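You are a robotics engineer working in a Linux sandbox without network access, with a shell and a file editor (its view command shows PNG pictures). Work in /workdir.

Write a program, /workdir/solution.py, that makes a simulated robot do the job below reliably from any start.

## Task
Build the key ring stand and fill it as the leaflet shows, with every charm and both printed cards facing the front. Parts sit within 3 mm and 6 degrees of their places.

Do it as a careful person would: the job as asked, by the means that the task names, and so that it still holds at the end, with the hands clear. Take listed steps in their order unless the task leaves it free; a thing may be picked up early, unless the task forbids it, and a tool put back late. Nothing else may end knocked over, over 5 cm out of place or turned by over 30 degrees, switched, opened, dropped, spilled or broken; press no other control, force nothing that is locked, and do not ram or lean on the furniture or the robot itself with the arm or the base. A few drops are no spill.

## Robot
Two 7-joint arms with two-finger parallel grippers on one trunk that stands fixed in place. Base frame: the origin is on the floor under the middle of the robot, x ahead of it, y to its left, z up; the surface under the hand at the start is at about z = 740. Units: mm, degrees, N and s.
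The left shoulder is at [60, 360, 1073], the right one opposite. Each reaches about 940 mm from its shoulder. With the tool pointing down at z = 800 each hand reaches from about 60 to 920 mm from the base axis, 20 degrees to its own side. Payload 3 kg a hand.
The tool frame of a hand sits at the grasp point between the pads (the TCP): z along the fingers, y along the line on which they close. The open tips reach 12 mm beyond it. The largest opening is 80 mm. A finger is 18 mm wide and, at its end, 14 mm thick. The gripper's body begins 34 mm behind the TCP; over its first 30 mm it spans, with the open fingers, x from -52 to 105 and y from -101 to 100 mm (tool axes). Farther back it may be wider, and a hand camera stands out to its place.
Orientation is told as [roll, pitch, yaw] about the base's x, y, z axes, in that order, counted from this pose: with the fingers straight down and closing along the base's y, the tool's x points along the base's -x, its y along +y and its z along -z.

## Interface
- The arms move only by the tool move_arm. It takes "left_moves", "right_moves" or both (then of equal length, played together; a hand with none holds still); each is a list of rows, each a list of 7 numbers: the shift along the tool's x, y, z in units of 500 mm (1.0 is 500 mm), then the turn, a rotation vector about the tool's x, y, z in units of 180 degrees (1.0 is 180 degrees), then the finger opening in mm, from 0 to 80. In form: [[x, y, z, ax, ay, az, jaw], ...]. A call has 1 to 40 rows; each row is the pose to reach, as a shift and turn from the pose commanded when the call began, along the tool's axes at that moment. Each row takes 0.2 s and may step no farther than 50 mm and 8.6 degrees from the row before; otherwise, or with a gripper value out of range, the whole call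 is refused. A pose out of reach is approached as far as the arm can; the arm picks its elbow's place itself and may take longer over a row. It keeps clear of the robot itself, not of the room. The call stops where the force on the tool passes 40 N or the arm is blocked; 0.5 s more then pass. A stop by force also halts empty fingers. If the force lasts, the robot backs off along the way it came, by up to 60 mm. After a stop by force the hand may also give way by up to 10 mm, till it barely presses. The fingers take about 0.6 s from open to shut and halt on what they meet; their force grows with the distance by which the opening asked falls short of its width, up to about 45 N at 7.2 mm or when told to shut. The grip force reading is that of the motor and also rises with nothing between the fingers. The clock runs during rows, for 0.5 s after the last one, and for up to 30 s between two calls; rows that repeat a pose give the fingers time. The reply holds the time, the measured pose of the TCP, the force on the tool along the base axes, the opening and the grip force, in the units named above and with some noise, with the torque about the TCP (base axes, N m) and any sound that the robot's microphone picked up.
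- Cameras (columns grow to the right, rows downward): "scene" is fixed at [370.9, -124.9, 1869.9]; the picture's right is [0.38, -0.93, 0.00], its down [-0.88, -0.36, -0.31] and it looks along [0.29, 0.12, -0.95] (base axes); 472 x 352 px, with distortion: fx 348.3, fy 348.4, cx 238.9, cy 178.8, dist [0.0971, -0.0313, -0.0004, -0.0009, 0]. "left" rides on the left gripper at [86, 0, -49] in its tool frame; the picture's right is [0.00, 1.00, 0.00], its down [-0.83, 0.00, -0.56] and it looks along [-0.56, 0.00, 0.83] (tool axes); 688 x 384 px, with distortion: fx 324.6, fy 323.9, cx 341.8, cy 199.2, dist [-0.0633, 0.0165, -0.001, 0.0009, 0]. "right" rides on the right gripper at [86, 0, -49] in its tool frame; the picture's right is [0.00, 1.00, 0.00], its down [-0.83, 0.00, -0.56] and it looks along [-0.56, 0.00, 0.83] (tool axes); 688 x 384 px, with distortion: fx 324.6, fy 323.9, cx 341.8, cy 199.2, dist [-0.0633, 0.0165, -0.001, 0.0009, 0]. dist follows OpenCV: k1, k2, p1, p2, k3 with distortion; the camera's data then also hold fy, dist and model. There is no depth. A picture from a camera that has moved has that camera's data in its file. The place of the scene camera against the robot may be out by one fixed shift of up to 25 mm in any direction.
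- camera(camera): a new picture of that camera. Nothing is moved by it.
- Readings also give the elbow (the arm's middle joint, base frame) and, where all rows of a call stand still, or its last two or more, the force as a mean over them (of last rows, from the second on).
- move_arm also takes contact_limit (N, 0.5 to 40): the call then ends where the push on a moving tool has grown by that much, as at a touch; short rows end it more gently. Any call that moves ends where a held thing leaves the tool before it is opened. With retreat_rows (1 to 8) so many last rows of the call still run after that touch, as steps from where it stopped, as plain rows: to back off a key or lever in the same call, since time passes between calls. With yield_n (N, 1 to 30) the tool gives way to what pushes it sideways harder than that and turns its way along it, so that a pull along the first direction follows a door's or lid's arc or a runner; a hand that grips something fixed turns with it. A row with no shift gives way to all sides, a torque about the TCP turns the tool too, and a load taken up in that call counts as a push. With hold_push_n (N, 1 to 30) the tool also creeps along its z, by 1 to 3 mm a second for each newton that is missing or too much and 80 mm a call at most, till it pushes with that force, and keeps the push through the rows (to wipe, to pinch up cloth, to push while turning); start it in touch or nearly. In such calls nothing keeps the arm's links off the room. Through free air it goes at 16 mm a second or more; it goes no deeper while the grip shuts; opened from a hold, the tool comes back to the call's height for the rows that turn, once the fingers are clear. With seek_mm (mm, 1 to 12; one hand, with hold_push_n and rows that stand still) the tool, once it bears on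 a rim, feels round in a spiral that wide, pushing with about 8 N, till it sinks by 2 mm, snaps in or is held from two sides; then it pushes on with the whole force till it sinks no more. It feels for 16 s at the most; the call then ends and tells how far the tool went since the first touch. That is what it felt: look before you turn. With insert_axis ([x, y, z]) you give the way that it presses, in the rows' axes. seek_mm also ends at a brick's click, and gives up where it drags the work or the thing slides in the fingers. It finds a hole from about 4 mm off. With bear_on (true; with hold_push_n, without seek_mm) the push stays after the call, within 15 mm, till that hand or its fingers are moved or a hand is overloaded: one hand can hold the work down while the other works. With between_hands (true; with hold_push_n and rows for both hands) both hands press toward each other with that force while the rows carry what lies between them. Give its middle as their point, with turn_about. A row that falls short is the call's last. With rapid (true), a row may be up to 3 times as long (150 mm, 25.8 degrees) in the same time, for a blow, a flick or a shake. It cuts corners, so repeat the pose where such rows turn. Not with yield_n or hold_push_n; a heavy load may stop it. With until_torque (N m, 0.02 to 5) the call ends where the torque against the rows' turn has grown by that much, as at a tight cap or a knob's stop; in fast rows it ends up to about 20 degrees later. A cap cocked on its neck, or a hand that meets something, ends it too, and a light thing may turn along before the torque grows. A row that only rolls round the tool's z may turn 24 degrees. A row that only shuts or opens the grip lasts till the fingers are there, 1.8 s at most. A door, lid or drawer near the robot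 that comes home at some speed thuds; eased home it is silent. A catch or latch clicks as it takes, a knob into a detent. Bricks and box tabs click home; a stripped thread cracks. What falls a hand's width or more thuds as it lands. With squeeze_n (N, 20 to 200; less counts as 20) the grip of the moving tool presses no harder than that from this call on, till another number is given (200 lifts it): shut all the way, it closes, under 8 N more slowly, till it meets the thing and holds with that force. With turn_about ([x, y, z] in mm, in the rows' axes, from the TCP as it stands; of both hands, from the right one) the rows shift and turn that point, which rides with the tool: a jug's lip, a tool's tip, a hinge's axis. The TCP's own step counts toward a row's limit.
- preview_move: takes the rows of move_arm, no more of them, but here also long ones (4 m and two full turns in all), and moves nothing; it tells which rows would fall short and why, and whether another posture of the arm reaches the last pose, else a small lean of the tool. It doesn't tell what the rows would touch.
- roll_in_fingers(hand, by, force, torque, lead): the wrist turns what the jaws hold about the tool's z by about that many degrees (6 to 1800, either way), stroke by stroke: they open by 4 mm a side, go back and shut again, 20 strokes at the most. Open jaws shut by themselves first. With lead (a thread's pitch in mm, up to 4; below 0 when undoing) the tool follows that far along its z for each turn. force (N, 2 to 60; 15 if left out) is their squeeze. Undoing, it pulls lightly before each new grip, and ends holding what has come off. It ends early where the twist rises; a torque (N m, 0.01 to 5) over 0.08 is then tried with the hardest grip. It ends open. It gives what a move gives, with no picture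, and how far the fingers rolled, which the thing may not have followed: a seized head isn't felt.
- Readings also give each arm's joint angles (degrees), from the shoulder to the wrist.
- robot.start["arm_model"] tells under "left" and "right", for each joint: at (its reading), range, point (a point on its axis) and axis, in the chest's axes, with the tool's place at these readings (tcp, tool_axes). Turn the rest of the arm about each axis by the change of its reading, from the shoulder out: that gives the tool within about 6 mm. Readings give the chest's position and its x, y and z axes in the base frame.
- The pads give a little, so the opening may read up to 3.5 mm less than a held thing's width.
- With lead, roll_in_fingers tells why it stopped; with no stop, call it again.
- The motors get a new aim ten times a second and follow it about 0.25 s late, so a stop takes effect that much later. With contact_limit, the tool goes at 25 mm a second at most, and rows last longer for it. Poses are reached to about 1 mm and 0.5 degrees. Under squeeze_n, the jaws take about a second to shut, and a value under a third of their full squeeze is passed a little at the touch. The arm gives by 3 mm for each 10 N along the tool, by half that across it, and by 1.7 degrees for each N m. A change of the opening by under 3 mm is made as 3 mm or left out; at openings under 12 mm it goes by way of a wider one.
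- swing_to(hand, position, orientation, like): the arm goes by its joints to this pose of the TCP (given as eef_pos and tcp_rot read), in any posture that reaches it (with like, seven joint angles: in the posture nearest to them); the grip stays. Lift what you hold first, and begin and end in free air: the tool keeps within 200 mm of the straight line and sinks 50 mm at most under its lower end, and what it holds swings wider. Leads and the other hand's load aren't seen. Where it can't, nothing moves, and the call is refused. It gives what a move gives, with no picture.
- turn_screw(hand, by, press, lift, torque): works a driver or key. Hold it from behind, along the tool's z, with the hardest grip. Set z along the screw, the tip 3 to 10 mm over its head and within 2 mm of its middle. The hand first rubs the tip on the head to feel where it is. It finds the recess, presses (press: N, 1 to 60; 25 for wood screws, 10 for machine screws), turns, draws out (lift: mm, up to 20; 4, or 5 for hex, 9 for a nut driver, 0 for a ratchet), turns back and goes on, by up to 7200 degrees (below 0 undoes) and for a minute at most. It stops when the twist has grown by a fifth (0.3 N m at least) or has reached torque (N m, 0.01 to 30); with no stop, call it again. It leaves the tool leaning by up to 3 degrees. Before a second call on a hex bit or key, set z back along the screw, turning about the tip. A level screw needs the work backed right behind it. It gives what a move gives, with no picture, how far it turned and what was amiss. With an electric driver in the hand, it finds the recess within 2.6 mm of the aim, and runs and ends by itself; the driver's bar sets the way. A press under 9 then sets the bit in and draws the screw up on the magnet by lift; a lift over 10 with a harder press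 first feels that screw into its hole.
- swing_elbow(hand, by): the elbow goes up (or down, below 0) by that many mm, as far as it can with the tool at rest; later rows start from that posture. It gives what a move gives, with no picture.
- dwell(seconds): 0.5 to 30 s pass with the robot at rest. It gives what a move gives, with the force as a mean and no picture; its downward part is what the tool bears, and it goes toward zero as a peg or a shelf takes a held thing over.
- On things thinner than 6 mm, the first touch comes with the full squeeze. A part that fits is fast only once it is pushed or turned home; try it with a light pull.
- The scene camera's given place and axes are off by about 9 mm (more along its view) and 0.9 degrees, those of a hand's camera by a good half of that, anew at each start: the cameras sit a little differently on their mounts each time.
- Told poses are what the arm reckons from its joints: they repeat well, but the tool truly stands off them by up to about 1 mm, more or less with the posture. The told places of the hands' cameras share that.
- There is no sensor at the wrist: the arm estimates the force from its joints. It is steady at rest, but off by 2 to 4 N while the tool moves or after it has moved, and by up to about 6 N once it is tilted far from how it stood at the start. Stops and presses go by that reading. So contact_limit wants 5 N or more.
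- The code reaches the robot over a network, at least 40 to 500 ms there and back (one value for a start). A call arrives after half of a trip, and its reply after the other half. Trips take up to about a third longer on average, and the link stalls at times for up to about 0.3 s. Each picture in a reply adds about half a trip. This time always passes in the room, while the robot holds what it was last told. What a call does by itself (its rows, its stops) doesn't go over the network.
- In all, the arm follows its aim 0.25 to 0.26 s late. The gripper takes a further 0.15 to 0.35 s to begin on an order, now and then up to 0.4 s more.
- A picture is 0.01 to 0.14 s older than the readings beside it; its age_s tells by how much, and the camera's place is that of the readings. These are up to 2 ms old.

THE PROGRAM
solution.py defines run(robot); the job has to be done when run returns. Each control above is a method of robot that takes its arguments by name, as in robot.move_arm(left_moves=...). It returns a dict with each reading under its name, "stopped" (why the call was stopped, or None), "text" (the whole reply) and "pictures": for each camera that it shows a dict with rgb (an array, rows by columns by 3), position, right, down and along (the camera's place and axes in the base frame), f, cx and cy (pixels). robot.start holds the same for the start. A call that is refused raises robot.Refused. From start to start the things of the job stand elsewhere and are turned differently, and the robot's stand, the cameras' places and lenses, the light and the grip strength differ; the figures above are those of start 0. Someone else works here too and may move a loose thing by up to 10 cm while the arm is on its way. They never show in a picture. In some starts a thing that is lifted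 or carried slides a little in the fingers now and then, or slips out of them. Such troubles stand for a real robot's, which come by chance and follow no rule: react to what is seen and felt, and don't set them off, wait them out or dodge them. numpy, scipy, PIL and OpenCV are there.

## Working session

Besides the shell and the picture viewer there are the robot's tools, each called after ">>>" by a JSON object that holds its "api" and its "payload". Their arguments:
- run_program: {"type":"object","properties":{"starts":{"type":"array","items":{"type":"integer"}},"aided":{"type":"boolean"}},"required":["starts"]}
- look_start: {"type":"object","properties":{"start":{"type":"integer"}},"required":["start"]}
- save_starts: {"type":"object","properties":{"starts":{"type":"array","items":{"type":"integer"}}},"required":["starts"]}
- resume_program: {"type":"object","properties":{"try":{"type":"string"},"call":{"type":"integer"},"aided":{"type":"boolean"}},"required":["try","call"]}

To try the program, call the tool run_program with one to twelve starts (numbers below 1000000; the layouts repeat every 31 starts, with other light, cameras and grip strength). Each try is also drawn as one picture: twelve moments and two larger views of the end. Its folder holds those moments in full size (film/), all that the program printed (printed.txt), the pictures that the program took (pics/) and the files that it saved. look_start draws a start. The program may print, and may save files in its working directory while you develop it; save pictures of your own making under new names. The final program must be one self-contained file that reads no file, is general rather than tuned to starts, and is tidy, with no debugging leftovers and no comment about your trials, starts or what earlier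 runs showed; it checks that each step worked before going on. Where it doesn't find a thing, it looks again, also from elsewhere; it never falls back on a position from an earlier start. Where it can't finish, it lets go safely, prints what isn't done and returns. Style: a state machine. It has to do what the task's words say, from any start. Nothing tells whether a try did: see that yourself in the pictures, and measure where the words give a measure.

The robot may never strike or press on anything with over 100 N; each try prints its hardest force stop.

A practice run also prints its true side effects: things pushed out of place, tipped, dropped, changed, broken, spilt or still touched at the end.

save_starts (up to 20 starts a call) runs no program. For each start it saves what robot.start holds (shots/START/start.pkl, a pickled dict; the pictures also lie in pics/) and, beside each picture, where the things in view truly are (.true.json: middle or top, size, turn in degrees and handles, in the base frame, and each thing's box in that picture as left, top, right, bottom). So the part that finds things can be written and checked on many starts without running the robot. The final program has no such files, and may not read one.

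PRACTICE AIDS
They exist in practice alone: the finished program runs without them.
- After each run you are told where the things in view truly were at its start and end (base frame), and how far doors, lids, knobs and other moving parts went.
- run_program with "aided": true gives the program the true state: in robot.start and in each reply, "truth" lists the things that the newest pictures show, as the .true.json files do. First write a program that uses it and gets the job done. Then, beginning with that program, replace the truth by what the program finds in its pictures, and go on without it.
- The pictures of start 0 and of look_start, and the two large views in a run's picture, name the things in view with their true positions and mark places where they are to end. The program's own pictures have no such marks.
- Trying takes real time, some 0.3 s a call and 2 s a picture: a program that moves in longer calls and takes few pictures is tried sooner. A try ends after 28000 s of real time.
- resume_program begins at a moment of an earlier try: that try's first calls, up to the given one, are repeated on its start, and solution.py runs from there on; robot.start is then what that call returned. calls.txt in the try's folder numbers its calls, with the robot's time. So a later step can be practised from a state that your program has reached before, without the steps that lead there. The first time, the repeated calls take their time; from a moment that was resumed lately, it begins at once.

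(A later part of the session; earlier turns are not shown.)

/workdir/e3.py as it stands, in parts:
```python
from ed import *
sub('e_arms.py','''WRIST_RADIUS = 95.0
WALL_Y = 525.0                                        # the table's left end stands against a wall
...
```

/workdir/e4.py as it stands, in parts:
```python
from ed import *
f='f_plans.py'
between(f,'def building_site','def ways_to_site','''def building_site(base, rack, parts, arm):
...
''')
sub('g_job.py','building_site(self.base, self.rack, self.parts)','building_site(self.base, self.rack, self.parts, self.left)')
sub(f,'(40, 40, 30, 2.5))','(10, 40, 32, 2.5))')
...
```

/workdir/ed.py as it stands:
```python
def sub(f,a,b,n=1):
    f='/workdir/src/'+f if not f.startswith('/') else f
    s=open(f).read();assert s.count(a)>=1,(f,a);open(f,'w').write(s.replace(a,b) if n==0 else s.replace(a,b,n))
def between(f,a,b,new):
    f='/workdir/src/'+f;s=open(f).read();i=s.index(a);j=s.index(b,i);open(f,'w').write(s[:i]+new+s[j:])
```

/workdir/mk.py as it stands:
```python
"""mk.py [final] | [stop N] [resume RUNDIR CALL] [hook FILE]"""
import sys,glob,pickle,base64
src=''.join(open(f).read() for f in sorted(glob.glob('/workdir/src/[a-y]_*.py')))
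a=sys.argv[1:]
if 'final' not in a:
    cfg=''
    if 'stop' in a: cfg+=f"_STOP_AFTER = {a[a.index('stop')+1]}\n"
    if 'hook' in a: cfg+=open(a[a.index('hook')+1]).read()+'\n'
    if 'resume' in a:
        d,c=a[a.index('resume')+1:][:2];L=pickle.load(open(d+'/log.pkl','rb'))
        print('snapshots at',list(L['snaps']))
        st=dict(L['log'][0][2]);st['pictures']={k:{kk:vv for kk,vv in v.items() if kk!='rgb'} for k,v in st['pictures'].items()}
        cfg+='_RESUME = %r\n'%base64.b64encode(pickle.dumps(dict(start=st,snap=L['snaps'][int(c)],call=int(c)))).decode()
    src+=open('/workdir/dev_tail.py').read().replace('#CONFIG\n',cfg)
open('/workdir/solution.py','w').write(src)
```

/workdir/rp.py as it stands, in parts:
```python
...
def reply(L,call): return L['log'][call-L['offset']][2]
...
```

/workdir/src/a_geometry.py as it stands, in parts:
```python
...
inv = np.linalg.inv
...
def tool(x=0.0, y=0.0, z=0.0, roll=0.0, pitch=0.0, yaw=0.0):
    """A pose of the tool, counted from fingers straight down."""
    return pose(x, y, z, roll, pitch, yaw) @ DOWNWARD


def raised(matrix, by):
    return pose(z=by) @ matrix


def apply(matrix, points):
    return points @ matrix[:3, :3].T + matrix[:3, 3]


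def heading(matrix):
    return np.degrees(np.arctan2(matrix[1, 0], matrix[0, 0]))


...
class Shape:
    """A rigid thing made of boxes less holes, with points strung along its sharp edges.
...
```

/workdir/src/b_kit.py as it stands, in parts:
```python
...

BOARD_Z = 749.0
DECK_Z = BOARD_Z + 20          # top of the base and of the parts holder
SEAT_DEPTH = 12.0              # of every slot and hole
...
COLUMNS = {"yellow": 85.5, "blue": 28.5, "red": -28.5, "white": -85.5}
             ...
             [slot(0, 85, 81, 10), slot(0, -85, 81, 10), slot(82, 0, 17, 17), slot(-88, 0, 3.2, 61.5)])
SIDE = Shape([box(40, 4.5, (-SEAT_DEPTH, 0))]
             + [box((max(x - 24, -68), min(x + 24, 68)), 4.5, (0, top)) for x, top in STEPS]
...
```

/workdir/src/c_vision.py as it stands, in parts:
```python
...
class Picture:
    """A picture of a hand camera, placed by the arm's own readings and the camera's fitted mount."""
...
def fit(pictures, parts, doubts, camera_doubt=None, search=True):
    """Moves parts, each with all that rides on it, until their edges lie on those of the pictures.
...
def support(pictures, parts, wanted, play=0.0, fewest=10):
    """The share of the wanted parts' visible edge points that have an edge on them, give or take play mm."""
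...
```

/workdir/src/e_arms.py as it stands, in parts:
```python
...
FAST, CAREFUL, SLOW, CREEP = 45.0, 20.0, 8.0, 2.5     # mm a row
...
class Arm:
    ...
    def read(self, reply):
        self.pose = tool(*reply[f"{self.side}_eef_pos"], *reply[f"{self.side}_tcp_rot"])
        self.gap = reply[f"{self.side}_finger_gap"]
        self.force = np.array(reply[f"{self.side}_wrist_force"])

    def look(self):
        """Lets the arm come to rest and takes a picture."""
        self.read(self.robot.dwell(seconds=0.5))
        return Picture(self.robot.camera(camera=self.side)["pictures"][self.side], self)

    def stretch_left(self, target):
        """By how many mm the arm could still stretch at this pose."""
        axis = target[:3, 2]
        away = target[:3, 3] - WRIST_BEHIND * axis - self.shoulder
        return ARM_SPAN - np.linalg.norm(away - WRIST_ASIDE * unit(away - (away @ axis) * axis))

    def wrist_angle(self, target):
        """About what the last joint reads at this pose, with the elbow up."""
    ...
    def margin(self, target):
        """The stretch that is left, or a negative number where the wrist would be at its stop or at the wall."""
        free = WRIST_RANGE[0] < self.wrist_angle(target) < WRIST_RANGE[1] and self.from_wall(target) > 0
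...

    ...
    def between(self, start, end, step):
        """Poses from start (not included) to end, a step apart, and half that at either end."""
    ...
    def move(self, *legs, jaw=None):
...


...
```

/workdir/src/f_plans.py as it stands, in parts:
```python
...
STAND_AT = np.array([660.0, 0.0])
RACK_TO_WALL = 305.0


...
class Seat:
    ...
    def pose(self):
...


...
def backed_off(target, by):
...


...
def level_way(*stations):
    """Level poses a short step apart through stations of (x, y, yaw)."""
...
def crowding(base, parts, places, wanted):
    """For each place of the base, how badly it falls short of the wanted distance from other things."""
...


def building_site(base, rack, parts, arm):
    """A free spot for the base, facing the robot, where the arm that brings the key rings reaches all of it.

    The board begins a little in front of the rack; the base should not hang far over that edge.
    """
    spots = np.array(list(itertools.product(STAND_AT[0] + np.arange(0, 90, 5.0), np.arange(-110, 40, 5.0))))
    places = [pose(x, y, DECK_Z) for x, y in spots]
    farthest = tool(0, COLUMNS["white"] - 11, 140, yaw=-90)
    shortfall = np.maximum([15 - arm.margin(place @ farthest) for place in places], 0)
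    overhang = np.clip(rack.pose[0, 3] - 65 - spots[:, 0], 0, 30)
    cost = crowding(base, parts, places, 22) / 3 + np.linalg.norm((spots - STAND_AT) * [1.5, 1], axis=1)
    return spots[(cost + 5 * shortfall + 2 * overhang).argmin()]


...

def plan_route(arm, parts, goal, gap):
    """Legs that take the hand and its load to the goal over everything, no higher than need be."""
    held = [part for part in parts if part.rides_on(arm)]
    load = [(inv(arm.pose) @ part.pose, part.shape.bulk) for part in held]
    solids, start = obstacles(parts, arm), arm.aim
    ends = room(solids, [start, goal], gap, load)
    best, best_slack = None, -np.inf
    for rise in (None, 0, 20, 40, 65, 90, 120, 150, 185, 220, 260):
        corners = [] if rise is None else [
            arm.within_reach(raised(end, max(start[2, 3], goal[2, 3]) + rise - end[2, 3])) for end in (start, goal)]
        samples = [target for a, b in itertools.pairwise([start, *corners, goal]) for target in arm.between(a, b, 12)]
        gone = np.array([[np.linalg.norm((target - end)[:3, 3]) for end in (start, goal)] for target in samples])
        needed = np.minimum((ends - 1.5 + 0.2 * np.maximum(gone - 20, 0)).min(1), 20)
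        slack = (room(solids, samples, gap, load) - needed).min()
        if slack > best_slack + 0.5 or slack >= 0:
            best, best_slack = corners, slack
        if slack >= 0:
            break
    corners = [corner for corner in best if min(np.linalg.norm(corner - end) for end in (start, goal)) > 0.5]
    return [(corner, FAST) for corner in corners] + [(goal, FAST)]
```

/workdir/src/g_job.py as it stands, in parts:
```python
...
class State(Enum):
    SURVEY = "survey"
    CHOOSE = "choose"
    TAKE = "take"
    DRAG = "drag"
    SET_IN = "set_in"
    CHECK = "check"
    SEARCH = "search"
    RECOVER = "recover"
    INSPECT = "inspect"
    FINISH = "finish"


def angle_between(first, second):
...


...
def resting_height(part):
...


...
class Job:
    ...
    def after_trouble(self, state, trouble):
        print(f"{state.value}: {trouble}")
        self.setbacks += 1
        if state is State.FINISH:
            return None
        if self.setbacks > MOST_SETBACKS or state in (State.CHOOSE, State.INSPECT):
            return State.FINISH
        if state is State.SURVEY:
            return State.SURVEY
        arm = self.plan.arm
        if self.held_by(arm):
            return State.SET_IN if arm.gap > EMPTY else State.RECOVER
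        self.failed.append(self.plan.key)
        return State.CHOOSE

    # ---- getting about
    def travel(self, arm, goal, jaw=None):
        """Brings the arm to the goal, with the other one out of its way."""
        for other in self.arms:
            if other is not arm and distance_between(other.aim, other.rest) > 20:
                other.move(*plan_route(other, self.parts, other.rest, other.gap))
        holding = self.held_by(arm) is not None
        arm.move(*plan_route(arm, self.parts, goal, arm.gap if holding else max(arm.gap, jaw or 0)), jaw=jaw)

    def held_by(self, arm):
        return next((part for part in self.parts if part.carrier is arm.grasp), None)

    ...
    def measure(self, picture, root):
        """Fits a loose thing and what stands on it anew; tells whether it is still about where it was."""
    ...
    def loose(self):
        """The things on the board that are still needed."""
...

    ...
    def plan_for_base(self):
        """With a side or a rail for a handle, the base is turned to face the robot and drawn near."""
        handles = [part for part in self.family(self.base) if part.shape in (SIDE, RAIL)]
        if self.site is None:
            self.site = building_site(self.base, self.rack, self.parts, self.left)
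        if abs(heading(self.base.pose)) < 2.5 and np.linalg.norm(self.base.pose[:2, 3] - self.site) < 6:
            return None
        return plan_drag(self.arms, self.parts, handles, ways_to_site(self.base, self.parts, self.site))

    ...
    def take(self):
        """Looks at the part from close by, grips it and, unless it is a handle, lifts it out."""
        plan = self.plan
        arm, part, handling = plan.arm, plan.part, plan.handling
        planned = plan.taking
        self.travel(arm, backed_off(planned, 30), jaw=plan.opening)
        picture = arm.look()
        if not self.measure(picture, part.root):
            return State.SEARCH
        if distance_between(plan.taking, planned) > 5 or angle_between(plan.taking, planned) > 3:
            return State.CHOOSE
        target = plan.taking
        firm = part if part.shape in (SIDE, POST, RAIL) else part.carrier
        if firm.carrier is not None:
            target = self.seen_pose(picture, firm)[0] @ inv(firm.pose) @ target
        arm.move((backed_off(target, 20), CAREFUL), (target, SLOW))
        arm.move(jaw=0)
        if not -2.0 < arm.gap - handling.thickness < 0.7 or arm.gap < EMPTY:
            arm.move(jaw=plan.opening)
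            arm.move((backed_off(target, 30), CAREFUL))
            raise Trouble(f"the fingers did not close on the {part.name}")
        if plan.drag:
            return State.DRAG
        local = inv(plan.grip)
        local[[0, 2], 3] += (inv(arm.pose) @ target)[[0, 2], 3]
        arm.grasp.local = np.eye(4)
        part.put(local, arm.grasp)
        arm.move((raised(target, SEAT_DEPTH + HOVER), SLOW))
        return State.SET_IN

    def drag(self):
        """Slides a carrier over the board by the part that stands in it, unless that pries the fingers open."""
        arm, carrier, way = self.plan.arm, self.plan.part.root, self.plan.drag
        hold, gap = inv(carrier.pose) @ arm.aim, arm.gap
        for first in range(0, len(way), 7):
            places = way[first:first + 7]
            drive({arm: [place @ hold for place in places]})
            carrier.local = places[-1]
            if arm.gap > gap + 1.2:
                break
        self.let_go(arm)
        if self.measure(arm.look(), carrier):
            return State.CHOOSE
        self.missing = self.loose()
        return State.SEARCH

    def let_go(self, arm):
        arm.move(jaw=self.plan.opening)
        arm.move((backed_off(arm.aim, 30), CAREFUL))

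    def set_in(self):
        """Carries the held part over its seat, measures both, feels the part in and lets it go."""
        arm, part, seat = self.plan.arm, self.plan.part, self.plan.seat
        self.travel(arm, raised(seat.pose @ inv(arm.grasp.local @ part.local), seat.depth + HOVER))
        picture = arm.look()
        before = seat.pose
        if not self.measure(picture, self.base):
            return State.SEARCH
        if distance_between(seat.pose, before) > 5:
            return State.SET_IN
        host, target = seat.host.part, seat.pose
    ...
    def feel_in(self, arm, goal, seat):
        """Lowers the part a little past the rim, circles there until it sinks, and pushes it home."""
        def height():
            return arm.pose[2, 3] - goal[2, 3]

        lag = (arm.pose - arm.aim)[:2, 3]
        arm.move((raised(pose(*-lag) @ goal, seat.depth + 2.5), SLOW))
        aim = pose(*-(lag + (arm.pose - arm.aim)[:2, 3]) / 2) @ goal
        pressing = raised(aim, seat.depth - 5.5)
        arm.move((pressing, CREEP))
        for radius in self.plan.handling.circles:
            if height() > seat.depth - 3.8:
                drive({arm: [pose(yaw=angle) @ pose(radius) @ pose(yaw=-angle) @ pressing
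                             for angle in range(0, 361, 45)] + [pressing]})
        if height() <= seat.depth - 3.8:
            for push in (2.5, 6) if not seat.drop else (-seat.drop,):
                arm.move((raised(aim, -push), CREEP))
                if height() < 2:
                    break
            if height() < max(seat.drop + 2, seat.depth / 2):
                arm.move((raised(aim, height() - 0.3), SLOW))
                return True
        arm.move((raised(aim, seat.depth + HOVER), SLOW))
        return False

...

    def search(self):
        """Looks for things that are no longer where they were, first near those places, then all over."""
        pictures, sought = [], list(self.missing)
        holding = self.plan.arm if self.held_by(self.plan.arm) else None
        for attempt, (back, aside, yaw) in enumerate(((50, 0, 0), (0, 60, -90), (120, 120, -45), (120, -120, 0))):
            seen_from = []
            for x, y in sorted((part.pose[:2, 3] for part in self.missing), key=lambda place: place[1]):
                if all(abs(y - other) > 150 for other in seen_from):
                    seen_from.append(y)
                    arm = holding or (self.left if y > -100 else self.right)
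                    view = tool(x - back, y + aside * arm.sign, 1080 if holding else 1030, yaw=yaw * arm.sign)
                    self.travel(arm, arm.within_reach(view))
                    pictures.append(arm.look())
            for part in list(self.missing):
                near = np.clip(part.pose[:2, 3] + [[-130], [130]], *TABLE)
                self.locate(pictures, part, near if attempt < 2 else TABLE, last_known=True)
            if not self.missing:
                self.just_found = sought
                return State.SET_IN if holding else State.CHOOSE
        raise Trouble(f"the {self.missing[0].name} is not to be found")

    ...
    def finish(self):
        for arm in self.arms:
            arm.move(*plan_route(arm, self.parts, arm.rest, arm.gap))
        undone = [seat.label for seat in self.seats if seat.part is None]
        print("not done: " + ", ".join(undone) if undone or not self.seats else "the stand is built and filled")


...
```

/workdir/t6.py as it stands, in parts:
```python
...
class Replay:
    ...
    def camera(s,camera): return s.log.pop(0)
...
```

```bash
cd /workdir && cat > e5.py <<'E'
from ed import *
sub('e_arms.py','''        self.force = np.array(reply[f"{self.side}_wrist_force"])

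    def look(self):
        """Lets the arm come to rest and takes a picture."""
        self.read(self.robot.dwell(seconds=0.5))
        return Picture(self.robot.camera(camera=self.side)["pictures"][self.side], self)
''','''        self.force = np.array(reply[f"{self.side}_wrist_force"])
        self.joints = reply[f"{self.side}_joint angles"]

    def look(self):
        """Lets the arm come to rest and takes a picture; later moves count from where it truly stands."""
        self.read(self.robot.dwell(seconds=0.5))
        self.aim = self.pose
        return Picture(self.robot.camera(camera=self.side)["pictures"][self.side], self)

    def lift_elbow(self):
        """The elbow creeps sideways as the wrist turns to and fro; this brings it back up."""
        if abs(self.joints[2]) > 20 and self.joints[1] > 15:
            self.read(self.robot.swing_elbow(hand=self.side, by=150))
''')
sub('g_job.py','''                other.move(*plan_route(other, self.parts, other.rest, other.gap))
        holding = self.held_by(arm) is not None
''','''                self.park(other)
        holding = self.held_by(arm) is not None
        arm.lift_elbow()
''')
sub('g_job.py','''    def held_by(self, arm):''','''    def park(self, arm):
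        arm.lift_elbow()
        arm.move(*plan_route(arm, self.parts, arm.rest, arm.gap))

    def held_by(self, arm):''')
sub('g_job.py','''            arm.move(*plan_route(arm, self.parts, arm.rest, arm.gap))
        undone''','''            self.park(arm)
        undone''')
between('g_job.py','    def drag(self):','    def let_go(self','''    def drag(self):
        """Slides a carrier over the board by the part that stands in it, a stretch at a time."""
        arm, carrier, way = self.plan.arm, self.plan.part.root, self.plan.drag
        hold, gap = inv(carrier.pose) @ arm.aim, arm.gap
        for place in way[3:-1:4] + [way[-1]] * 2:
            if arm.margin(place @ hold) < 0:
                break
            arm.move((place @ hold, SLOW))
            carrier.local = place
            if arm.gap > gap + 0.6 or angle_between(hold, inv(carrier.pose) @ self.plan.taking) > 3:
                self.follow_twist(arm, carrier, inv(carrier.pose) @ self.plan.taking, arm.gap - gap)
                hold = inv(carrier.pose) @ arm.aim
        self.let_go(arm)
        if self.measure(arm.look(), carrier):
            return State.CHOOSE
        self.missing = self.loose()
        return State.SEARCH

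    def follow_twist(self, arm, carrier, hold, pried):
        """A dragged thing lags behind by as much as it pries the fingers open; a picture tells which way."""
        picture, results = arm.look(), []
        for way in (1, -1):
            guess = arm.pose @ pose(yaw=way * (1.5 + 3.1 * max(pried, 0))) @ inv(hold)
            carrier.local = pose(*guess[:2, 3], resting_height(carrier), yaw=heading(guess))
            fit([picture], self.parts, {carrier: [4, 4, 0.7, 0.3, 0.3, 2]})
            results.append((support([picture], self.parts, [carrier], play=1.0), carrier.local))
        found = max(results, key=lambda result: result[0])[1]
        carrier.local = pose(*found[:2, 3], resting_height(carrier), yaw=heading(found))

''')
sub('g_job.py','''        lag = (arm.pose - arm.aim)[:2, 3]
        arm.move((raised(pose(*-lag) @ goal, seat.depth + 2.5), SLOW))
        aim = pose(*-(lag + (arm.pose - arm.aim)[:2, 3]) / 2) @ goal
''','''        arm.move((raised(goal, seat.depth + 2.5), SLOW))
        aim = pose(*(arm.aim - arm.pose)[:2, 3] / 2) @ goal
''')
sub('g_job.py','''            if height() > seat.depth - 3.8:
''','''            if seat.depth - 3.8 < height() < seat.depth + 2:
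''')
sub('g_job.py','''        self.failed.append(self.plan.key)
        return State.CHOOSE
''','''        self.failed.append(self.plan.key)
        return State.RETREAT
''')
sub('g_job.py','''    SEARCH = "search"
''','''    RETREAT = "retreat"
    SEARCH = "search"
''')
sub('g_job.py','''            arm.move(jaw=plan.opening)
            arm.move((backed_off(target, 30), CAREFUL))
            raise''','''            raise''')
sub('g_job.py','''    def search(self):''','''    def retreat(self):
        """Takes an empty hand back from whatever it met."""
        self.let_go(self.plan.arm)
        return State.CHOOSE

    def search(self):''')
sub('f_plans.py','''RACK_TO_WALL = 305.0
''','''RACK_TO_WALL, RACK_TO_EDGE = 305.0, 157.5     # the wall on the left, and the board's front edge
''')
between('f_plans.py','def building_site','def plan_route','''def overhang(rack, places):
    """For each place of the base, how far its feet come too near the front or back edge of the board."""
    feet = np.array([apply(place, BASE_FEET)[:, 0] for place in places]) - rack.pose[0, 3] + RACK_TO_EDGE
    return np.maximum(np.maximum(10 - feet, feet - BOARD_DEPTH + 10).max(1), 0)


def building_site(base, rack, parts, arm):
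    """A free spot for the base, facing the robot, where the arm that brings the key rings reaches all of it."""
    spots = np.array(list(itertools.product(STAND_AT[0] + np.arange(0, 90, 5.0), np.arange(-110, 40, 5.0))))
    places = [pose(x, y, DECK_Z) for x, y in spots]
    farthest = tool(0, COLUMNS["white"] - 11, 140, yaw=-90)
    shortfall = np.maximum([15 - arm.margin(place @ farthest) for place in places], 0)
    cost = crowding(base, parts, places, 22) / 3 + np.linalg.norm((spots - STAND_AT) * [1.5, 1], axis=1)
    return spots[(cost + 5 * shortfall + 3 * overhang(rack, places)).argmin()]


def ways_to_site(base, rack, parts, site):
    """The clearest way there: slide to a spot, turn on it, slide on; either way round if that is close."""
    def trouble(places):
        return crowding(base, parts, places, 10) + overhang(rack, places) ** 2

    start, yaw = base.pose[:2, 3], heading(base.pose)
    spots = [start, site, *itertools.product(np.arange(680, 800, 10.0), np.arange(-110, 50, 8.0))]
    options = []
    for first in [yaw] + ([yaw - 360 * np.sign(yaw)] if abs(yaw) > 150 else []):
        turns = [pose(z=DECK_Z, yaw=angle) for angle in np.linspace(first, 0, 16)]
        turning = trouble([pose(*spot) @ turn for spot in spots for turn in turns])
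        detours = [np.linalg.norm(spot - start) + np.linalg.norm(spot - site) for spot in np.array(spots)]
        promising = np.argsort(turning.reshape(len(spots), -1).sum(1) + detours)[:8]
        ways = [level_way((*start, first), (*spots[k], first), (*spots[k], 0), (*site, 0)) for k in promising]
        options.append(min(ways, key=lambda way: trouble(way).sum() + 5 * len(way)))
    return options


''')
sub('g_job.py','ways_to_site(self.base, self.parts, self.site)','ways_to_site(self.base, self.rack, self.parts, self.site)')
sub('b_kit.py','''BOARD_Z = 749.0
''','''BOARD_Z, BOARD_DEPTH = 749.0, 325.0
''')
sub('b_kit.py','''SIDE = Shape(''','''BASE_FEET = np.array(list(itertools.product((-82.0, 82.0), (-105.0, 105.0), [-20.0])))
SIDE = Shape(''')
E
python e5.py && python t15.py 0 3 4 5 8 13 15 19 22 25 26 18 2>&1 | cut -c1-200
```

```text
0
  drag right base [-2.  0. 40.  0.  0.] [n1 top839 r9 m118] 50 to [660.  -5.] 0 clear 11 0.7s
  ops 25 worst room/margin [1.76 4.48]
3
  drag right base [ -2.   0.  40. -20.   0.] [n4 top839 r8 m26] 34 to [670. -50.] 0 clear 8 0.3s
  drag left card rack [  0.   0.  52.   0. -90.] [n13 top1051 r17 m202] 4 to [717.5 220. ] 0 clear 17 0.1s
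  ops 27 worst room/margin [   1.76 -100.  ]
4
  drag left base [-2.  0. 40.  0.  0.] [n13 top1051 r9 m160] 32 to [660.  -5.] 0 clear 11 0.4s
  ops 25 worst room/margin [1.76 4.38]
5
  drag left base [  -2.    0.   40.    0. -180.] [n17 top1060 r9 m94] 31 to [670.   0.] 0 clear 11 0.5s
  ops 26 worst room/margin [ 1.76 13.88]
8
  drag right base [-2.  0. 40.  0.  0.] [n1 top839 r9 m130] 9 to [670. -50.] 0 clear 17 0.3s
  drag left card rack [  0.   0.  52.   0. -90.] [n13 top1051 r17 m202] 4 to [717.5 220. ] 0 clear 17 0.1s
  ops 27 worst room/margin [   1.76 -100.  ]
13
  drag left base [ -2.   0.  40. -10.   0.] [n15 top1052 r8 m106] 35 to [685.   0.] 0 clear 12 0.4s
  drag left card rack [  0.   0.  52.   0. -90.] [n13 top1051 r17 m222] 4 to [717.5 320. ] 0 clear 67 0.1s
  ops 27 worst room/margin [1.76 6.08]
15
  drag left base [-2.  0. 40.  0.  0.] [n12 top1050 r9 m167] 30 to [660.  -5.] 0 clear 11 0.4s
  ops 25 worst room/margin [1.76 4.26]
19
  drag right base [-2.  0. 40.  0.  0.] [n1 top839 r9 m83] 33 to [660. -55.] 0 clear 9 0.5s
  ops 26 worst room/margin [1.76 4.61]
22
  drag right base [-2.  0. 40.  0.  0.] [n1 top839 r9 m22] 26 to [660.  -5.] 0 clear 11 0.3s
  ops 25 worst room/margin [1.76 4.22]
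25
  drag right base [-2.  0. 40.  0.  0.] [n3 top839 r8 m75] 55 to [685.  -5.] 0 clear 11 0.7s
  drag left card rack [  0.   0.  52.   0. -90.] [n13 top1051 r17 m214] 4 to [717.5 270. ] 0 clear 22 0.1s
  ops 27 worst room/margin [1.76 6.14]
26
  drag left base [-2.  0. 40.  0.  0.] [n28 top1060 r9 m102] 47 to [660.  -5.] 0 clear 11 0.8s
  ops 25 worst room/margin [1.76 4.3 ]
18
  drag right base [-2.  0. 40.  0.  0.] [n3 top839 r8 m85] 10 to [685.   0.] 0 clear 29 0.3s
  drag left card rack [  0.   0.  52.   0. -90.] [n13 top1051 r17 m222] 4 to [717.5 320. ] 0 clear 67 0.1s
  ops 27 worst room/margin [1.76 5.97]
```

```bash
cd /workdir && python - <<'E'
from ed import *
between('g_job.py','        hold, gap = inv(carrier.pose) @ arm.aim, arm.gap','        self.let_go(arm)','''        square, gap = inv(carrier.pose) @ arm.aim, arm.gap
        hold = square
        for place in way[3:-1:4] + [way[-1]] * 2:
            if arm.margin(place @ hold) < 0:
                break
            arm.move((place @ hold, SLOW))
            carrier.local = place
            if arm.gap > gap + 0.6 or angle_between(hold, square) > 3:
                self.follow_twist(arm, carrier, square, arm.gap - gap)
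                hold = inv(carrier.pose) @ arm.aim
''')
E
python t15.py 8 2>&1 | grep -E "m-|drag" | cut -c1-200; python mk.py stop 4
```

```text
  drag right base [-2.  0. 40.  0.  0.] [n1 top839 r9 m130] 9 to [670. -50.] 0 clear 17 0.3s
  drag left card rack [  0.   0.  52.   0. -90.] [n13 top1051 r17 m202] 4 to [717.5 220. ] 0 clear 17 0.1s
   left sign -> sign [ 0. 20. 40. 15. 90.] [n28 top874 r11 m36] [n16 top1027 r10 m-100] 0.1s
```

>>> {"api": "run_program", "payload": {"starts": [19,15,26]}}

```text
start 19: the program ran to its end; ended at 119 s after 88 calls; force stops 0; side effects: none; picture: runs/020_start19/film.png
truly, at the start (base frame, mm): key ring stand base middle [635.0, -62.0, 758.0], turned 0.0 degrees; stepped side middle [795.0, -280.0, 802.0], turned -90.0 degrees; stepped side middle [795.0, -350.0, 802.0], turned -90.0 degrees; slotted rail middle [572.0, -375.0, 761.0], turned -90.0 degrees; slotted rail middle [629.0, -375.0, 761.0], turned -90.0 degrees; slotted rail middle [686.0, -375.0, 761.0], turned -90.0 degrees; carded pig key ring middle [659.0, 188.0, 791.0], turned -90.0 degrees; carded pig key ring middle [584.0, 252.0, 791.0], turned -90.0 degrees; carded pig key ring middle [734.0, 316.0, 791.0], turned -90.0 degrees; carded bear key ring middle [584.0, 124.0, 791.0], turned -90.0 degrees; carded bear key ring middle [734.0, 188.0, 791.0], turned -90.0 degrees; carded bear key ring middle [659.0, 316.0, 791.0], turned -90.0 degrees; carded cat key ring middle [584.0, 316.0, 791.0], turned -90.0 degrees; carded cat key ring middle [659.0, 124.0, 791.0], turned -90.0 degrees; carded cat key ring middle [734.0, 252.0, 791.0], turned -90.0 degrees; carded frog key ring middle [659.0, 252.0, 791.0], turned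 -90.0 degrees
truly, at the end (base frame, mm): key ring stand base middle [674.0, -103.0, 758.0], turned -15.0 degrees; stepped side middle [755.0, -124.0, 803.0], turned -15.0 degrees; stepped side middle [834.0, -377.0, 802.0], turned -93.0 degrees; slotted rail middle [610.0, -392.0, 761.0], turned -93.0 degrees; slotted rail middle [667.0, -395.0, 761.0], turned -93.0 degrees; slotted rail middle [725.0, -397.0, 761.0], turned -93.0 degrees; carded pig key ring middle [721.0, 166.0, 791.0], turned -92.0 degrees; carded pig key ring middle [649.0, 233.0, 791.0], turned -92.0 degrees; carded pig key ring middle [801.0, 291.0, 791.0], turned -92.0 degrees; carded bear key ring middle [643.0, 105.0, 791.0], turned -92.0 degrees; carded bear key ring middle [796.0, 163.0, 791.0], turned -92.0 degrees; carded bear key ring middle [726.0, 294.0, 791.0], turned -92.0 degrees; carded cat key ring middle [651.0, 297.0, 791.0], turned -92.0 degrees; carded cat key ring middle [718.0, 102.0, 791.0], turned -92.0 degrees; carded cat key ring middle [798.0, 227.0, 791.0], turned -92.0 degrees; carded frog key ring middle [723.0, 230.0, 791.0], turned -92.0 degrees
0.]
  [take]
    #72 101s move r n11 [ 763.2 -120.4  840.5] e [-0.1 -0.2  0.6 -0.3  0.1 -0.1] F [-1.   1.4 -0.4] gap 24.1 0.0 
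    #73 102s dwel r n0 [ 762.9 -120.3  840.2] e [-0.4 -0.1  0.3 -0.2  0.1 -0.3] F [-1.1  1.2 -0.8] gap 24.1 0.1 
    #74 cam right
      fit base [ 0.76  0.42  0.56 -0.43  0.06 -0.06]
      support base 0.98
      fit side [-0.11 -0.04  0.61 -0.09 -0.11  0.02]
      support side 0.94
      fit side [ 0.15 -0.17  1.07 -0.24 -0.86 -0.08]
      support side 0.93
    #75 104s move r n5 [ 763.1 -119.2  810.4] e [ 0.3  0.4 -0.4  0.1  0.2  0.3] F [-0.5  1.7 -0.2] gap 24.1 0.0 
    #76 106s move r n1 [ 763.2 -119.2  810.5] e [ 0.4  0.4 -0.3  0.2  0.2  0.3] F [-0.4  1.7  0. ] gap 8.8 23.0 
  [drag]
    #77 107s move r n4 [ 770.8 -104.3  811.1] e [-0.8 -2.6  1.5 -0.2  0.2  0.9] F [-4.4 -5.4  2.3] gap 9.9 22.6 
    #78 108s dwel r n0 [ 770.9 -104.3  811.1] e [-0.7 -2.6  1.5 -0.2  0.2  0.9] F [-4.4 -5.7  2.4] gap 9.9 23.0 
    #79 cam right
      fit base [-11.99  -1.74  -0.39  -0.16   0.31   6.26]
      support base 0.22
      fit base [-2.29  0.55  0.68 -0.33  0.25  1.34]
      support base 1.0
    #80 110s move r n4 [ 762.3 -117.7  810.7] e [-0.6  5.3 -0.4  0.6 -0.2  0.7] F [-1.2  5.5  0.1] gap 16.7 23.1 
    #81 111s dwel r n0 [ 762.2 -117.8  810.6] e [-0.7  5.2 -0.5  0.5 -0.1  0.7] F [-1.6  5.2  0.4] gap 16.7 23.0 
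    #82 cam right
      fit base [ 0.8  -2.91 -0.06 -0.07 -0.01 -0.18]
      support base 0.23
      fit base [ 3.18  0.22  0.93 -0.36  0.13 -1.69]
      support base 0.9
    #83 114s move r n6 [ 745.5 -141.4  810.3] e [-1.2  0.6 -0.3  0.   0.2 -0.1] F [-4.2  7.   3.3] gap 29.6 22.4 
    #84 115s dwel r n0 [ 745.6 -141.6  810.3] e [-1.1  0.4 -0.3  0.   0.2 -0.2] F [-4.   6.6  3.7] gap 29.2 23.4 
    #85 cam right
      fit base [ 3.01 -2.03 -0.13  0.04 -0.02  0.91]
      support base 0.06
      fit base [10.47 -0.88  1.26 -0.28 -0.04 -1.43]
      support base 0.28
    #86 117s move r n9 [ 735.1 -151.9  809.6] e [15.3  5.9 -0.7 -0.3 -0.3 26.7] F [-0.2  2.5 -1.1] gap 0.0 18.2 stopped in row 5 (right hand): the held thing left the tool; the commanded pose is now the measured one
drag: stopped in row 5 (right hand): the held thing left the tool; the commanded pose is now the measured one
  [retreat]
    #87 118s move r n1 [ 734.9 -151.9  809.5] e [-0.2  0.  -0.1 -0.   0.   0.1] F [-0.5  2.5 -1.5] gap 24.1 0.0 
    #88 119s move r n3 [ 734.7 -151.9  840. ] e [-0.1  0.1  0.4  0.  -0.   0.1] F [ 0.7  1.5 -2.1] gap 24.1 0.1 
END 119.1

start 15: the program ran to its end; ended at 145 s after 104 calls; force stops 0; side effects: none; picture: runs/020_start15/film.png
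truly, at the start (base frame, mm): key ring stand base middle [660.0, -18.0, 759.0], turned -178.0 degrees; stepped side middle [795.0, -230.0, 802.0], turned -90.0 degrees; stepped side middle [795.0, -300.0, 802.0], turned -90.0 degrees; slotted rail middle [572.0, -325.0, 761.0], turned -90.0 degrees; slotted rail middle [629.0, -325.0, 761.0], turned -90.0 degrees; slotted rail middle [686.0, -325.0, 761.0], turned -90.0 degrees; carded pig key ring middle [659.0, 238.0, 791.0], turned -90.0 degrees; carded pig key ring middle [584.0, 302.0, 791.0], turned -90.0 degrees; carded pig key ring middle [734.0, 366.0, 791.0], turned -90.0 degrees; carded bear key ring middle [584.0, 174.0, 791.0], turned -90.0 degrees; carded bear key ring middle [734.0, 238.0, 791.0], turned -90.0 degrees; carded bear key ring middle [659.0, 366.0, 791.0], turned -90.0 degrees; carded cat key ring middle [584.0, 366.0, 791.0], turned -90.0 degrees; carded cat key ring middle [659.0, 174.0, 791.0], turned -90.0 degrees; carded cat key ring middle [734.0, 302.0, 791.0], turned -90.0 degrees; carded frog key ring middle [659.0, 302.0, 791.0], turned -90.0 degrees
truly, at the end (base frame, mm): key ring stand base middle [663.0, -6.0, 759.0], turned -92.0 degrees; stepped side middle [660.0, -91.0, 802.0], turned -91.0 degrees; stepped side middle [795.0, -300.0, 802.0], turned -90.0 degrees; slotted rail middle [572.0, -325.0, 761.0], turned -90.0 degrees; slotted rail middle [629.0, -325.0, 761.0], turned -90.0 degrees; slotted rail middle [686.0, -325.0, 761.0], turned -90.0 degrees; carded pig key ring middle [658.0, 238.0, 791.0], turned -90.0 degrees; carded pig key ring middle [583.0, 302.0, 791.0], turned -90.0 degrees; carded pig key ring middle [733.0, 366.0, 791.0], turned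 -90.0 degrees; carded bear key ring middle [583.0, 174.0, 791.0], turned -90.0 degrees; carded bear key ring middle [733.0, 238.0, 791.0], turned -90.0 degrees; carded bear key ring middle [658.0, 366.0, 791.0], turned -90.0 degrees; carded cat key ring middle [583.0, 366.0, 791.0], turned -90.0 degrees; carded cat key ring middle [658.0, 174.0, 791.0], turned -90.0 degrees; carded cat key ring middle [733.0, 302.0, 791.0], turned -90.0 degrees; carded frog key ring middle [658.0, 302.0, 791.0], turned -90.0 degrees
.  90.]
  [take]
    #87 120s move l n13 [ 439.9  343.5 1062. ] e [-0.1 -1.5  2.   0.   0.2  0. ] F [ 0.2 -0.9 -1. ] gap 23.7 0.0 
    #88 123s move r n9 [ 770.7 -380.5  967.1] e [-0.6 -0.  -0.4  0.2  0.1 -0.2] F [-1.5 -1.   0. ] gap 29.8 0.1 
    #89 124s dwel r n0 [ 770.8 -380.7  967.2] e [-0.5 -0.2 -0.3  0.2 -0.1 -0.2] F [-1.7 -1.1 -0.5] gap 29.8 0.1 
    #90 cam right
      fit parts holder [-1.22  0.24  0.5  -0.09 -0.02 -0.02]
      support parts holder 0.96
      fit post [-0.06  0.02  0.12 -0.01  0.01 -0.  ]
      support post 0.98
      fit post [-0.95  0.48  0.26  0.1   0.3  -0.  ]
      support post 0.97
    #91 126s move r n5 [ 769.9 -380.2  938.3] e [ 0.3 -0.2  0.6 -0.2  0.   0.1] F [-1.7 -0.7  0.1] gap 29.8 0.0 
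    #92 128s move r n1 [ 769.8 -380.3  938. ] e [ 0.2 -0.3  0.3 -0.2  0.   0.1] F [-1.6 -0.7 -0.1] gap 15.7 25.0 
    #93 129s move r n4 [ 769.7 -380.1  960.6] e [ 0.1 -0.1  0.9 -0.2 -0.1  0.1] F [-1.6 -1.5  1.4] gap 15.7 24.7 
  [set_in]
    #94 134s move r n20 [744.1 -33.8 960.4] e [-0.8 -0.5  0.9 -0.3 -0.1 -0.2] F [-2.4 -1.4  3.4] gap 15.5 24.5 
    #95 135s dwel r n0 [744.1 -33.8 960.4] e [-0.8 -0.5  0.9 -0.3 -0.1 -0.2] F [-2.3 -1.3  3.1] gap 15.5 25.1 
    #96 cam right
      fit base [-0.6  -0.6   0.47 -0.12 -0.17  0.24]
      support base 0.95
      fit grasp [ 0.14  0.23 -0.16  0.03  0.07 -0.04]
      support post 0.37
      fit grasp [-2.58 -0.02  7.7   0.25  4.65 -0.07]
      support post 0.9
    #97 136s move r n1 [744.1 -36.3 958.4] e [ 0.2  0.3 -1.6 -0.1  0.  -0. ] F [-1.8 -0.9 -1.1] gap 15.5 25.2 
    #98 138s move r n5 [743.4 -36.3 950.3] e [-0.4  0.5 -1.7  0.1  0.   0.5] F [-0.7  0.3 -2.3] gap 15.7 25.0 
    #99 140s move r n5 [743.7 -36.3 944.2] e [-0.1  0.5  1.2  0.1  0.1  0.5] F [-2.  -1.9  4.2] gap 15.5 25.0 
    #100 141s move r n1 [743.8 -36.4 944.2] e [0.  0.4 0.3 0.1 0.1 0.5] F [-1.9 -1.6  3. ] gap 15.5 24.8 
    #101 142s move r n1 [743.9 -36.5 942.3] e [ 0.1  0.3 -1.6  0.1  0.1  0.5] F [-1.1 -1.8 -0.3] gap 29.4 0.0 
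    #102 143s move r n3 [743.7 -38.6 972. ] e [-0.   0.5 -1.8  0.1  0.1  0.5] F [-0.7 -1.4  0. ] gap 29.4 0.1 
  [check]
    #103 144s dwel r n0 [743.7 -38.5 971.9] e [-0.   0.6 -1.9  0.1  0.1  0.5] F [-0.9 -1.5  0.4] gap 29.4 0.0 
    #104 cam right
      fit base [ 0.12  0.14  0.29 -0.09  0.04 -0.22]
      support base 0.93
      fit post [ 0.24 -0.1  -0.44  0.26 -0.07  0.04]
      support post 0.93
      fit post [ 0.28  0.4  -1.09  0.29 -0.11  0.02]
      support post 0.94
post is in
END 144.4

start 26: the program ran to its end; ended at 181 s after 105 calls; force stops 0; side effects: none; picture: runs/020_start26/film.png
truly, at the start (base frame, mm): key ring stand base middle [685.0, -22.0, 759.0], turned 106.0 degrees; stepped side middle [795.0, -230.0, 802.0], turned -90.0 degrees; stepped side middle [795.0, -300.0, 802.0], turned -90.0 degrees; slotted rail middle [572.0, -325.0, 761.0], turned -90.0 degrees; slotted rail middle [617.0, -343.0, 761.0], turned 91.0 degrees; slotted rail middle [690.0, -366.0, 761.0], turned -90.0 degrees; carded pig key ring middle [659.0, 238.0, 791.0], turned -90.0 degrees; carded pig key ring middle [584.0, 302.0, 791.0], turned -90.0 degrees; carded pig key ring middle [734.0, 366.0, 791.0], turned -90.0 degrees; carded bear key ring middle [584.0, 174.0, 791.0], turned -90.0 degrees; carded bear key ring middle [734.0, 238.0, 791.0], turned -90.0 degrees; carded bear key ring middle [659.0, 366.0, 791.0], turned -90.0 degrees; carded cat key ring middle [584.0, 366.0, 791.0], turned -90.0 degrees; carded cat key ring middle [659.0, 174.0, 791.0], turned -90.0 degrees; carded cat key ring middle [734.0, 302.0, 791.0], turned -90.0 degrees; carded frog key ring middle [659.0, 302.0, 791.0], turned -90.0 degrees
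truly, at the end (base frame, mm): key ring stand base middle [663.0, -7.0, 759.0], turned -92.0 degrees; stepped side middle [661.0, -91.0, 802.0], turned -91.0 degrees; stepped side middle [666.0, 79.0, 802.0], turned -91.0 degrees; slotted rail middle [572.0, -325.0, 761.0], turned -90.0 degrees; slotted rail middle [617.0, -343.0, 761.0], turned 91.0 degrees; slotted rail middle [690.0, -366.0, 761.0], turned -90.0 degrees; carded pig key ring middle [658.0, 238.0, 791.0], turned -90.0 degrees; carded pig key ring middle [584.0, 302.0, 791.0], turned -90.0 degrees; carded pig key ring middle [734.0, 366.0, 791.0], turned -90.0 degrees; carded bear key ring middle [583.0, 174.0, 791.0], turned -90.0 degrees; carded bear key ring middle [733.0, 238.0, 791.0], turned -90.0 degrees; carded bear key ring middle [659.0, 366.0, 791.0], turned -90.0 degrees; carded cat key ring middle [584.0, 366.0, 791.0], turned -90.0 degrees; carded cat key ring middle [658.0, 174.0, 791.0], turned -90.0 degrees; carded cat key ring middle [734.0, 302.0, 791.0], turned -90.0 degrees; carded frog key ring middle [659.0, 302.0, 791.0], turned -90.0 degrees
-0.42 -0.37 -0.13 -0.51  0.  ]
      support post 0.95
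post is in
  [choose]
PLAN @88 right side -> left side [-2.  0. 40.  0.  0.]
  [take]
    #89 157s move r n19 [ 791.9 -300.7  840.3] e [-0.9 -0.7  1.2 -0.   0.1 -0.1] F [-0.1  0.5  0.2] gap 23.6 0.0 
    #90 158s dwel r n0 [ 791.8 -300.7  840.2] e [-1.  -0.7  1.1 -0.   0.1 -0.1] F [0.  0.4 0.1] gap 23.6 0.1 
    #91 cam right
      fit parts holder [ 0.42  0.17  0.16  0.01 -0.04 -0.1 ]
      support parts holder 0.97
      fit side [-0.01 -0.04  0.31 -0.03 -0.13 -0.03]
      support side 0.92
      fit side [ 0.06 -0.1   0.46 -0.1  -0.36 -0.07]
      support side 0.93
    #92 161s move r n5 [ 793.5 -299.4  809.2] e [ 0.4  0.5 -0.3 -0.4 -0.  -0. ] F [0.  0.9 0.6] gap 23.6 0.1 
    #93 162s move r n1 [ 793.6 -299.4  809.3] e [ 0.5  0.5 -0.2 -0.3 -0.  -0. ] F [0.  0.9 0.7] gap 8.7 36.8 
    #94 164s move r n4 [ 792.9 -299.5  831.5] e [-0.2  0.4  0.  -0.3 -0.  -0. ] F [-0.1  0.2 -0.2] gap 8.4 37.2 
  [set_in]
    #95 169s move r n22 [663.6  79.3 829.4] e [ 0.2  0.5 -1.  -0.1  0.1  0.1] F [0.5 0.1 1.1] gap 8.4 36.8 
    #96 170s dwel r n0 [663.4  79.2 829.4] e [ 0.   0.4 -1.  -0.2  0.2  0.1] F [0.6 0.1 1. ] gap 8.4 37.5 
    #97 cam right
      fit base [ 0.09  0.16  0.03 -0.05 -0.09  0.05]
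      support base 0.98
      fit grasp [ 0.03  0.01 -0.05  0.01 -0.03 -0.01]
      support side 0.9
      fit grasp [-0.3   0.02  0.83  0.01  0.34 -0.01]
      support side 0.91
    #98 172s move r n1 [663.5  79.2 822.8] e [ 0.2  0.1 -0.4  0.1 -0.3  0. ] F [-0.8 -0.1  1. ] gap 8.4 37.3 
    #99 174s move r n5 [663.5  78.7 814.5] e [ 0.3 -0.4 -0.7  0.1 -0.3  0. ] F [-1.2  0.   0.5] gap 8.4 36.6 
    #100 176s move r n5 [663.8  79.  809.3] e [ 0.6 -0.1  3.1  0.1 -0.1  0. ] F [-1.7 -0.7  5.5] gap 8.4 37.2 
    #101 177s move r n1 [663.8  79.  809.4] e [ 0.6 -0.1  0.4  0.2 -0.2 -0.1] F [-0.2  0.6  1.1] gap 8.4 36.9 
    #102 178s move r n1 [663.8  79.  809.5] e [ 0.6 -0.1  0.5  0.1 -0.2 -0.1] F [-0.1  0.6  0.6] gap 23.6 0.0 
    #103 179s move r n3 [663.8  79.1 839.4] e [ 0.7 -0.   0.4  0.2 -0.2 -0.1] F [-1.   0.5  0.6] gap 23.6 0.1 
  [check]
    #104 181s dwel r n0 [663.8  79.1 839.1] e [ 0.7 -0.   0.1  0.1 -0.2 -0.1] F [-1.   0.4  0.8] gap 23.6 0.0 
    #105 cam right
      fit base [ 0.48  0.15  0.15  0.01 -0.   -0.07]
      support base 0.96
      fit side [-0.02 -0.01  0.25 -0.07 -0.03  0.09]
      support side 0.91
      fit side [ 0.15 -0.04  0.47 -0.11 -0.45  0.07]
      support side 0.92
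left side is in
END 180.6
```

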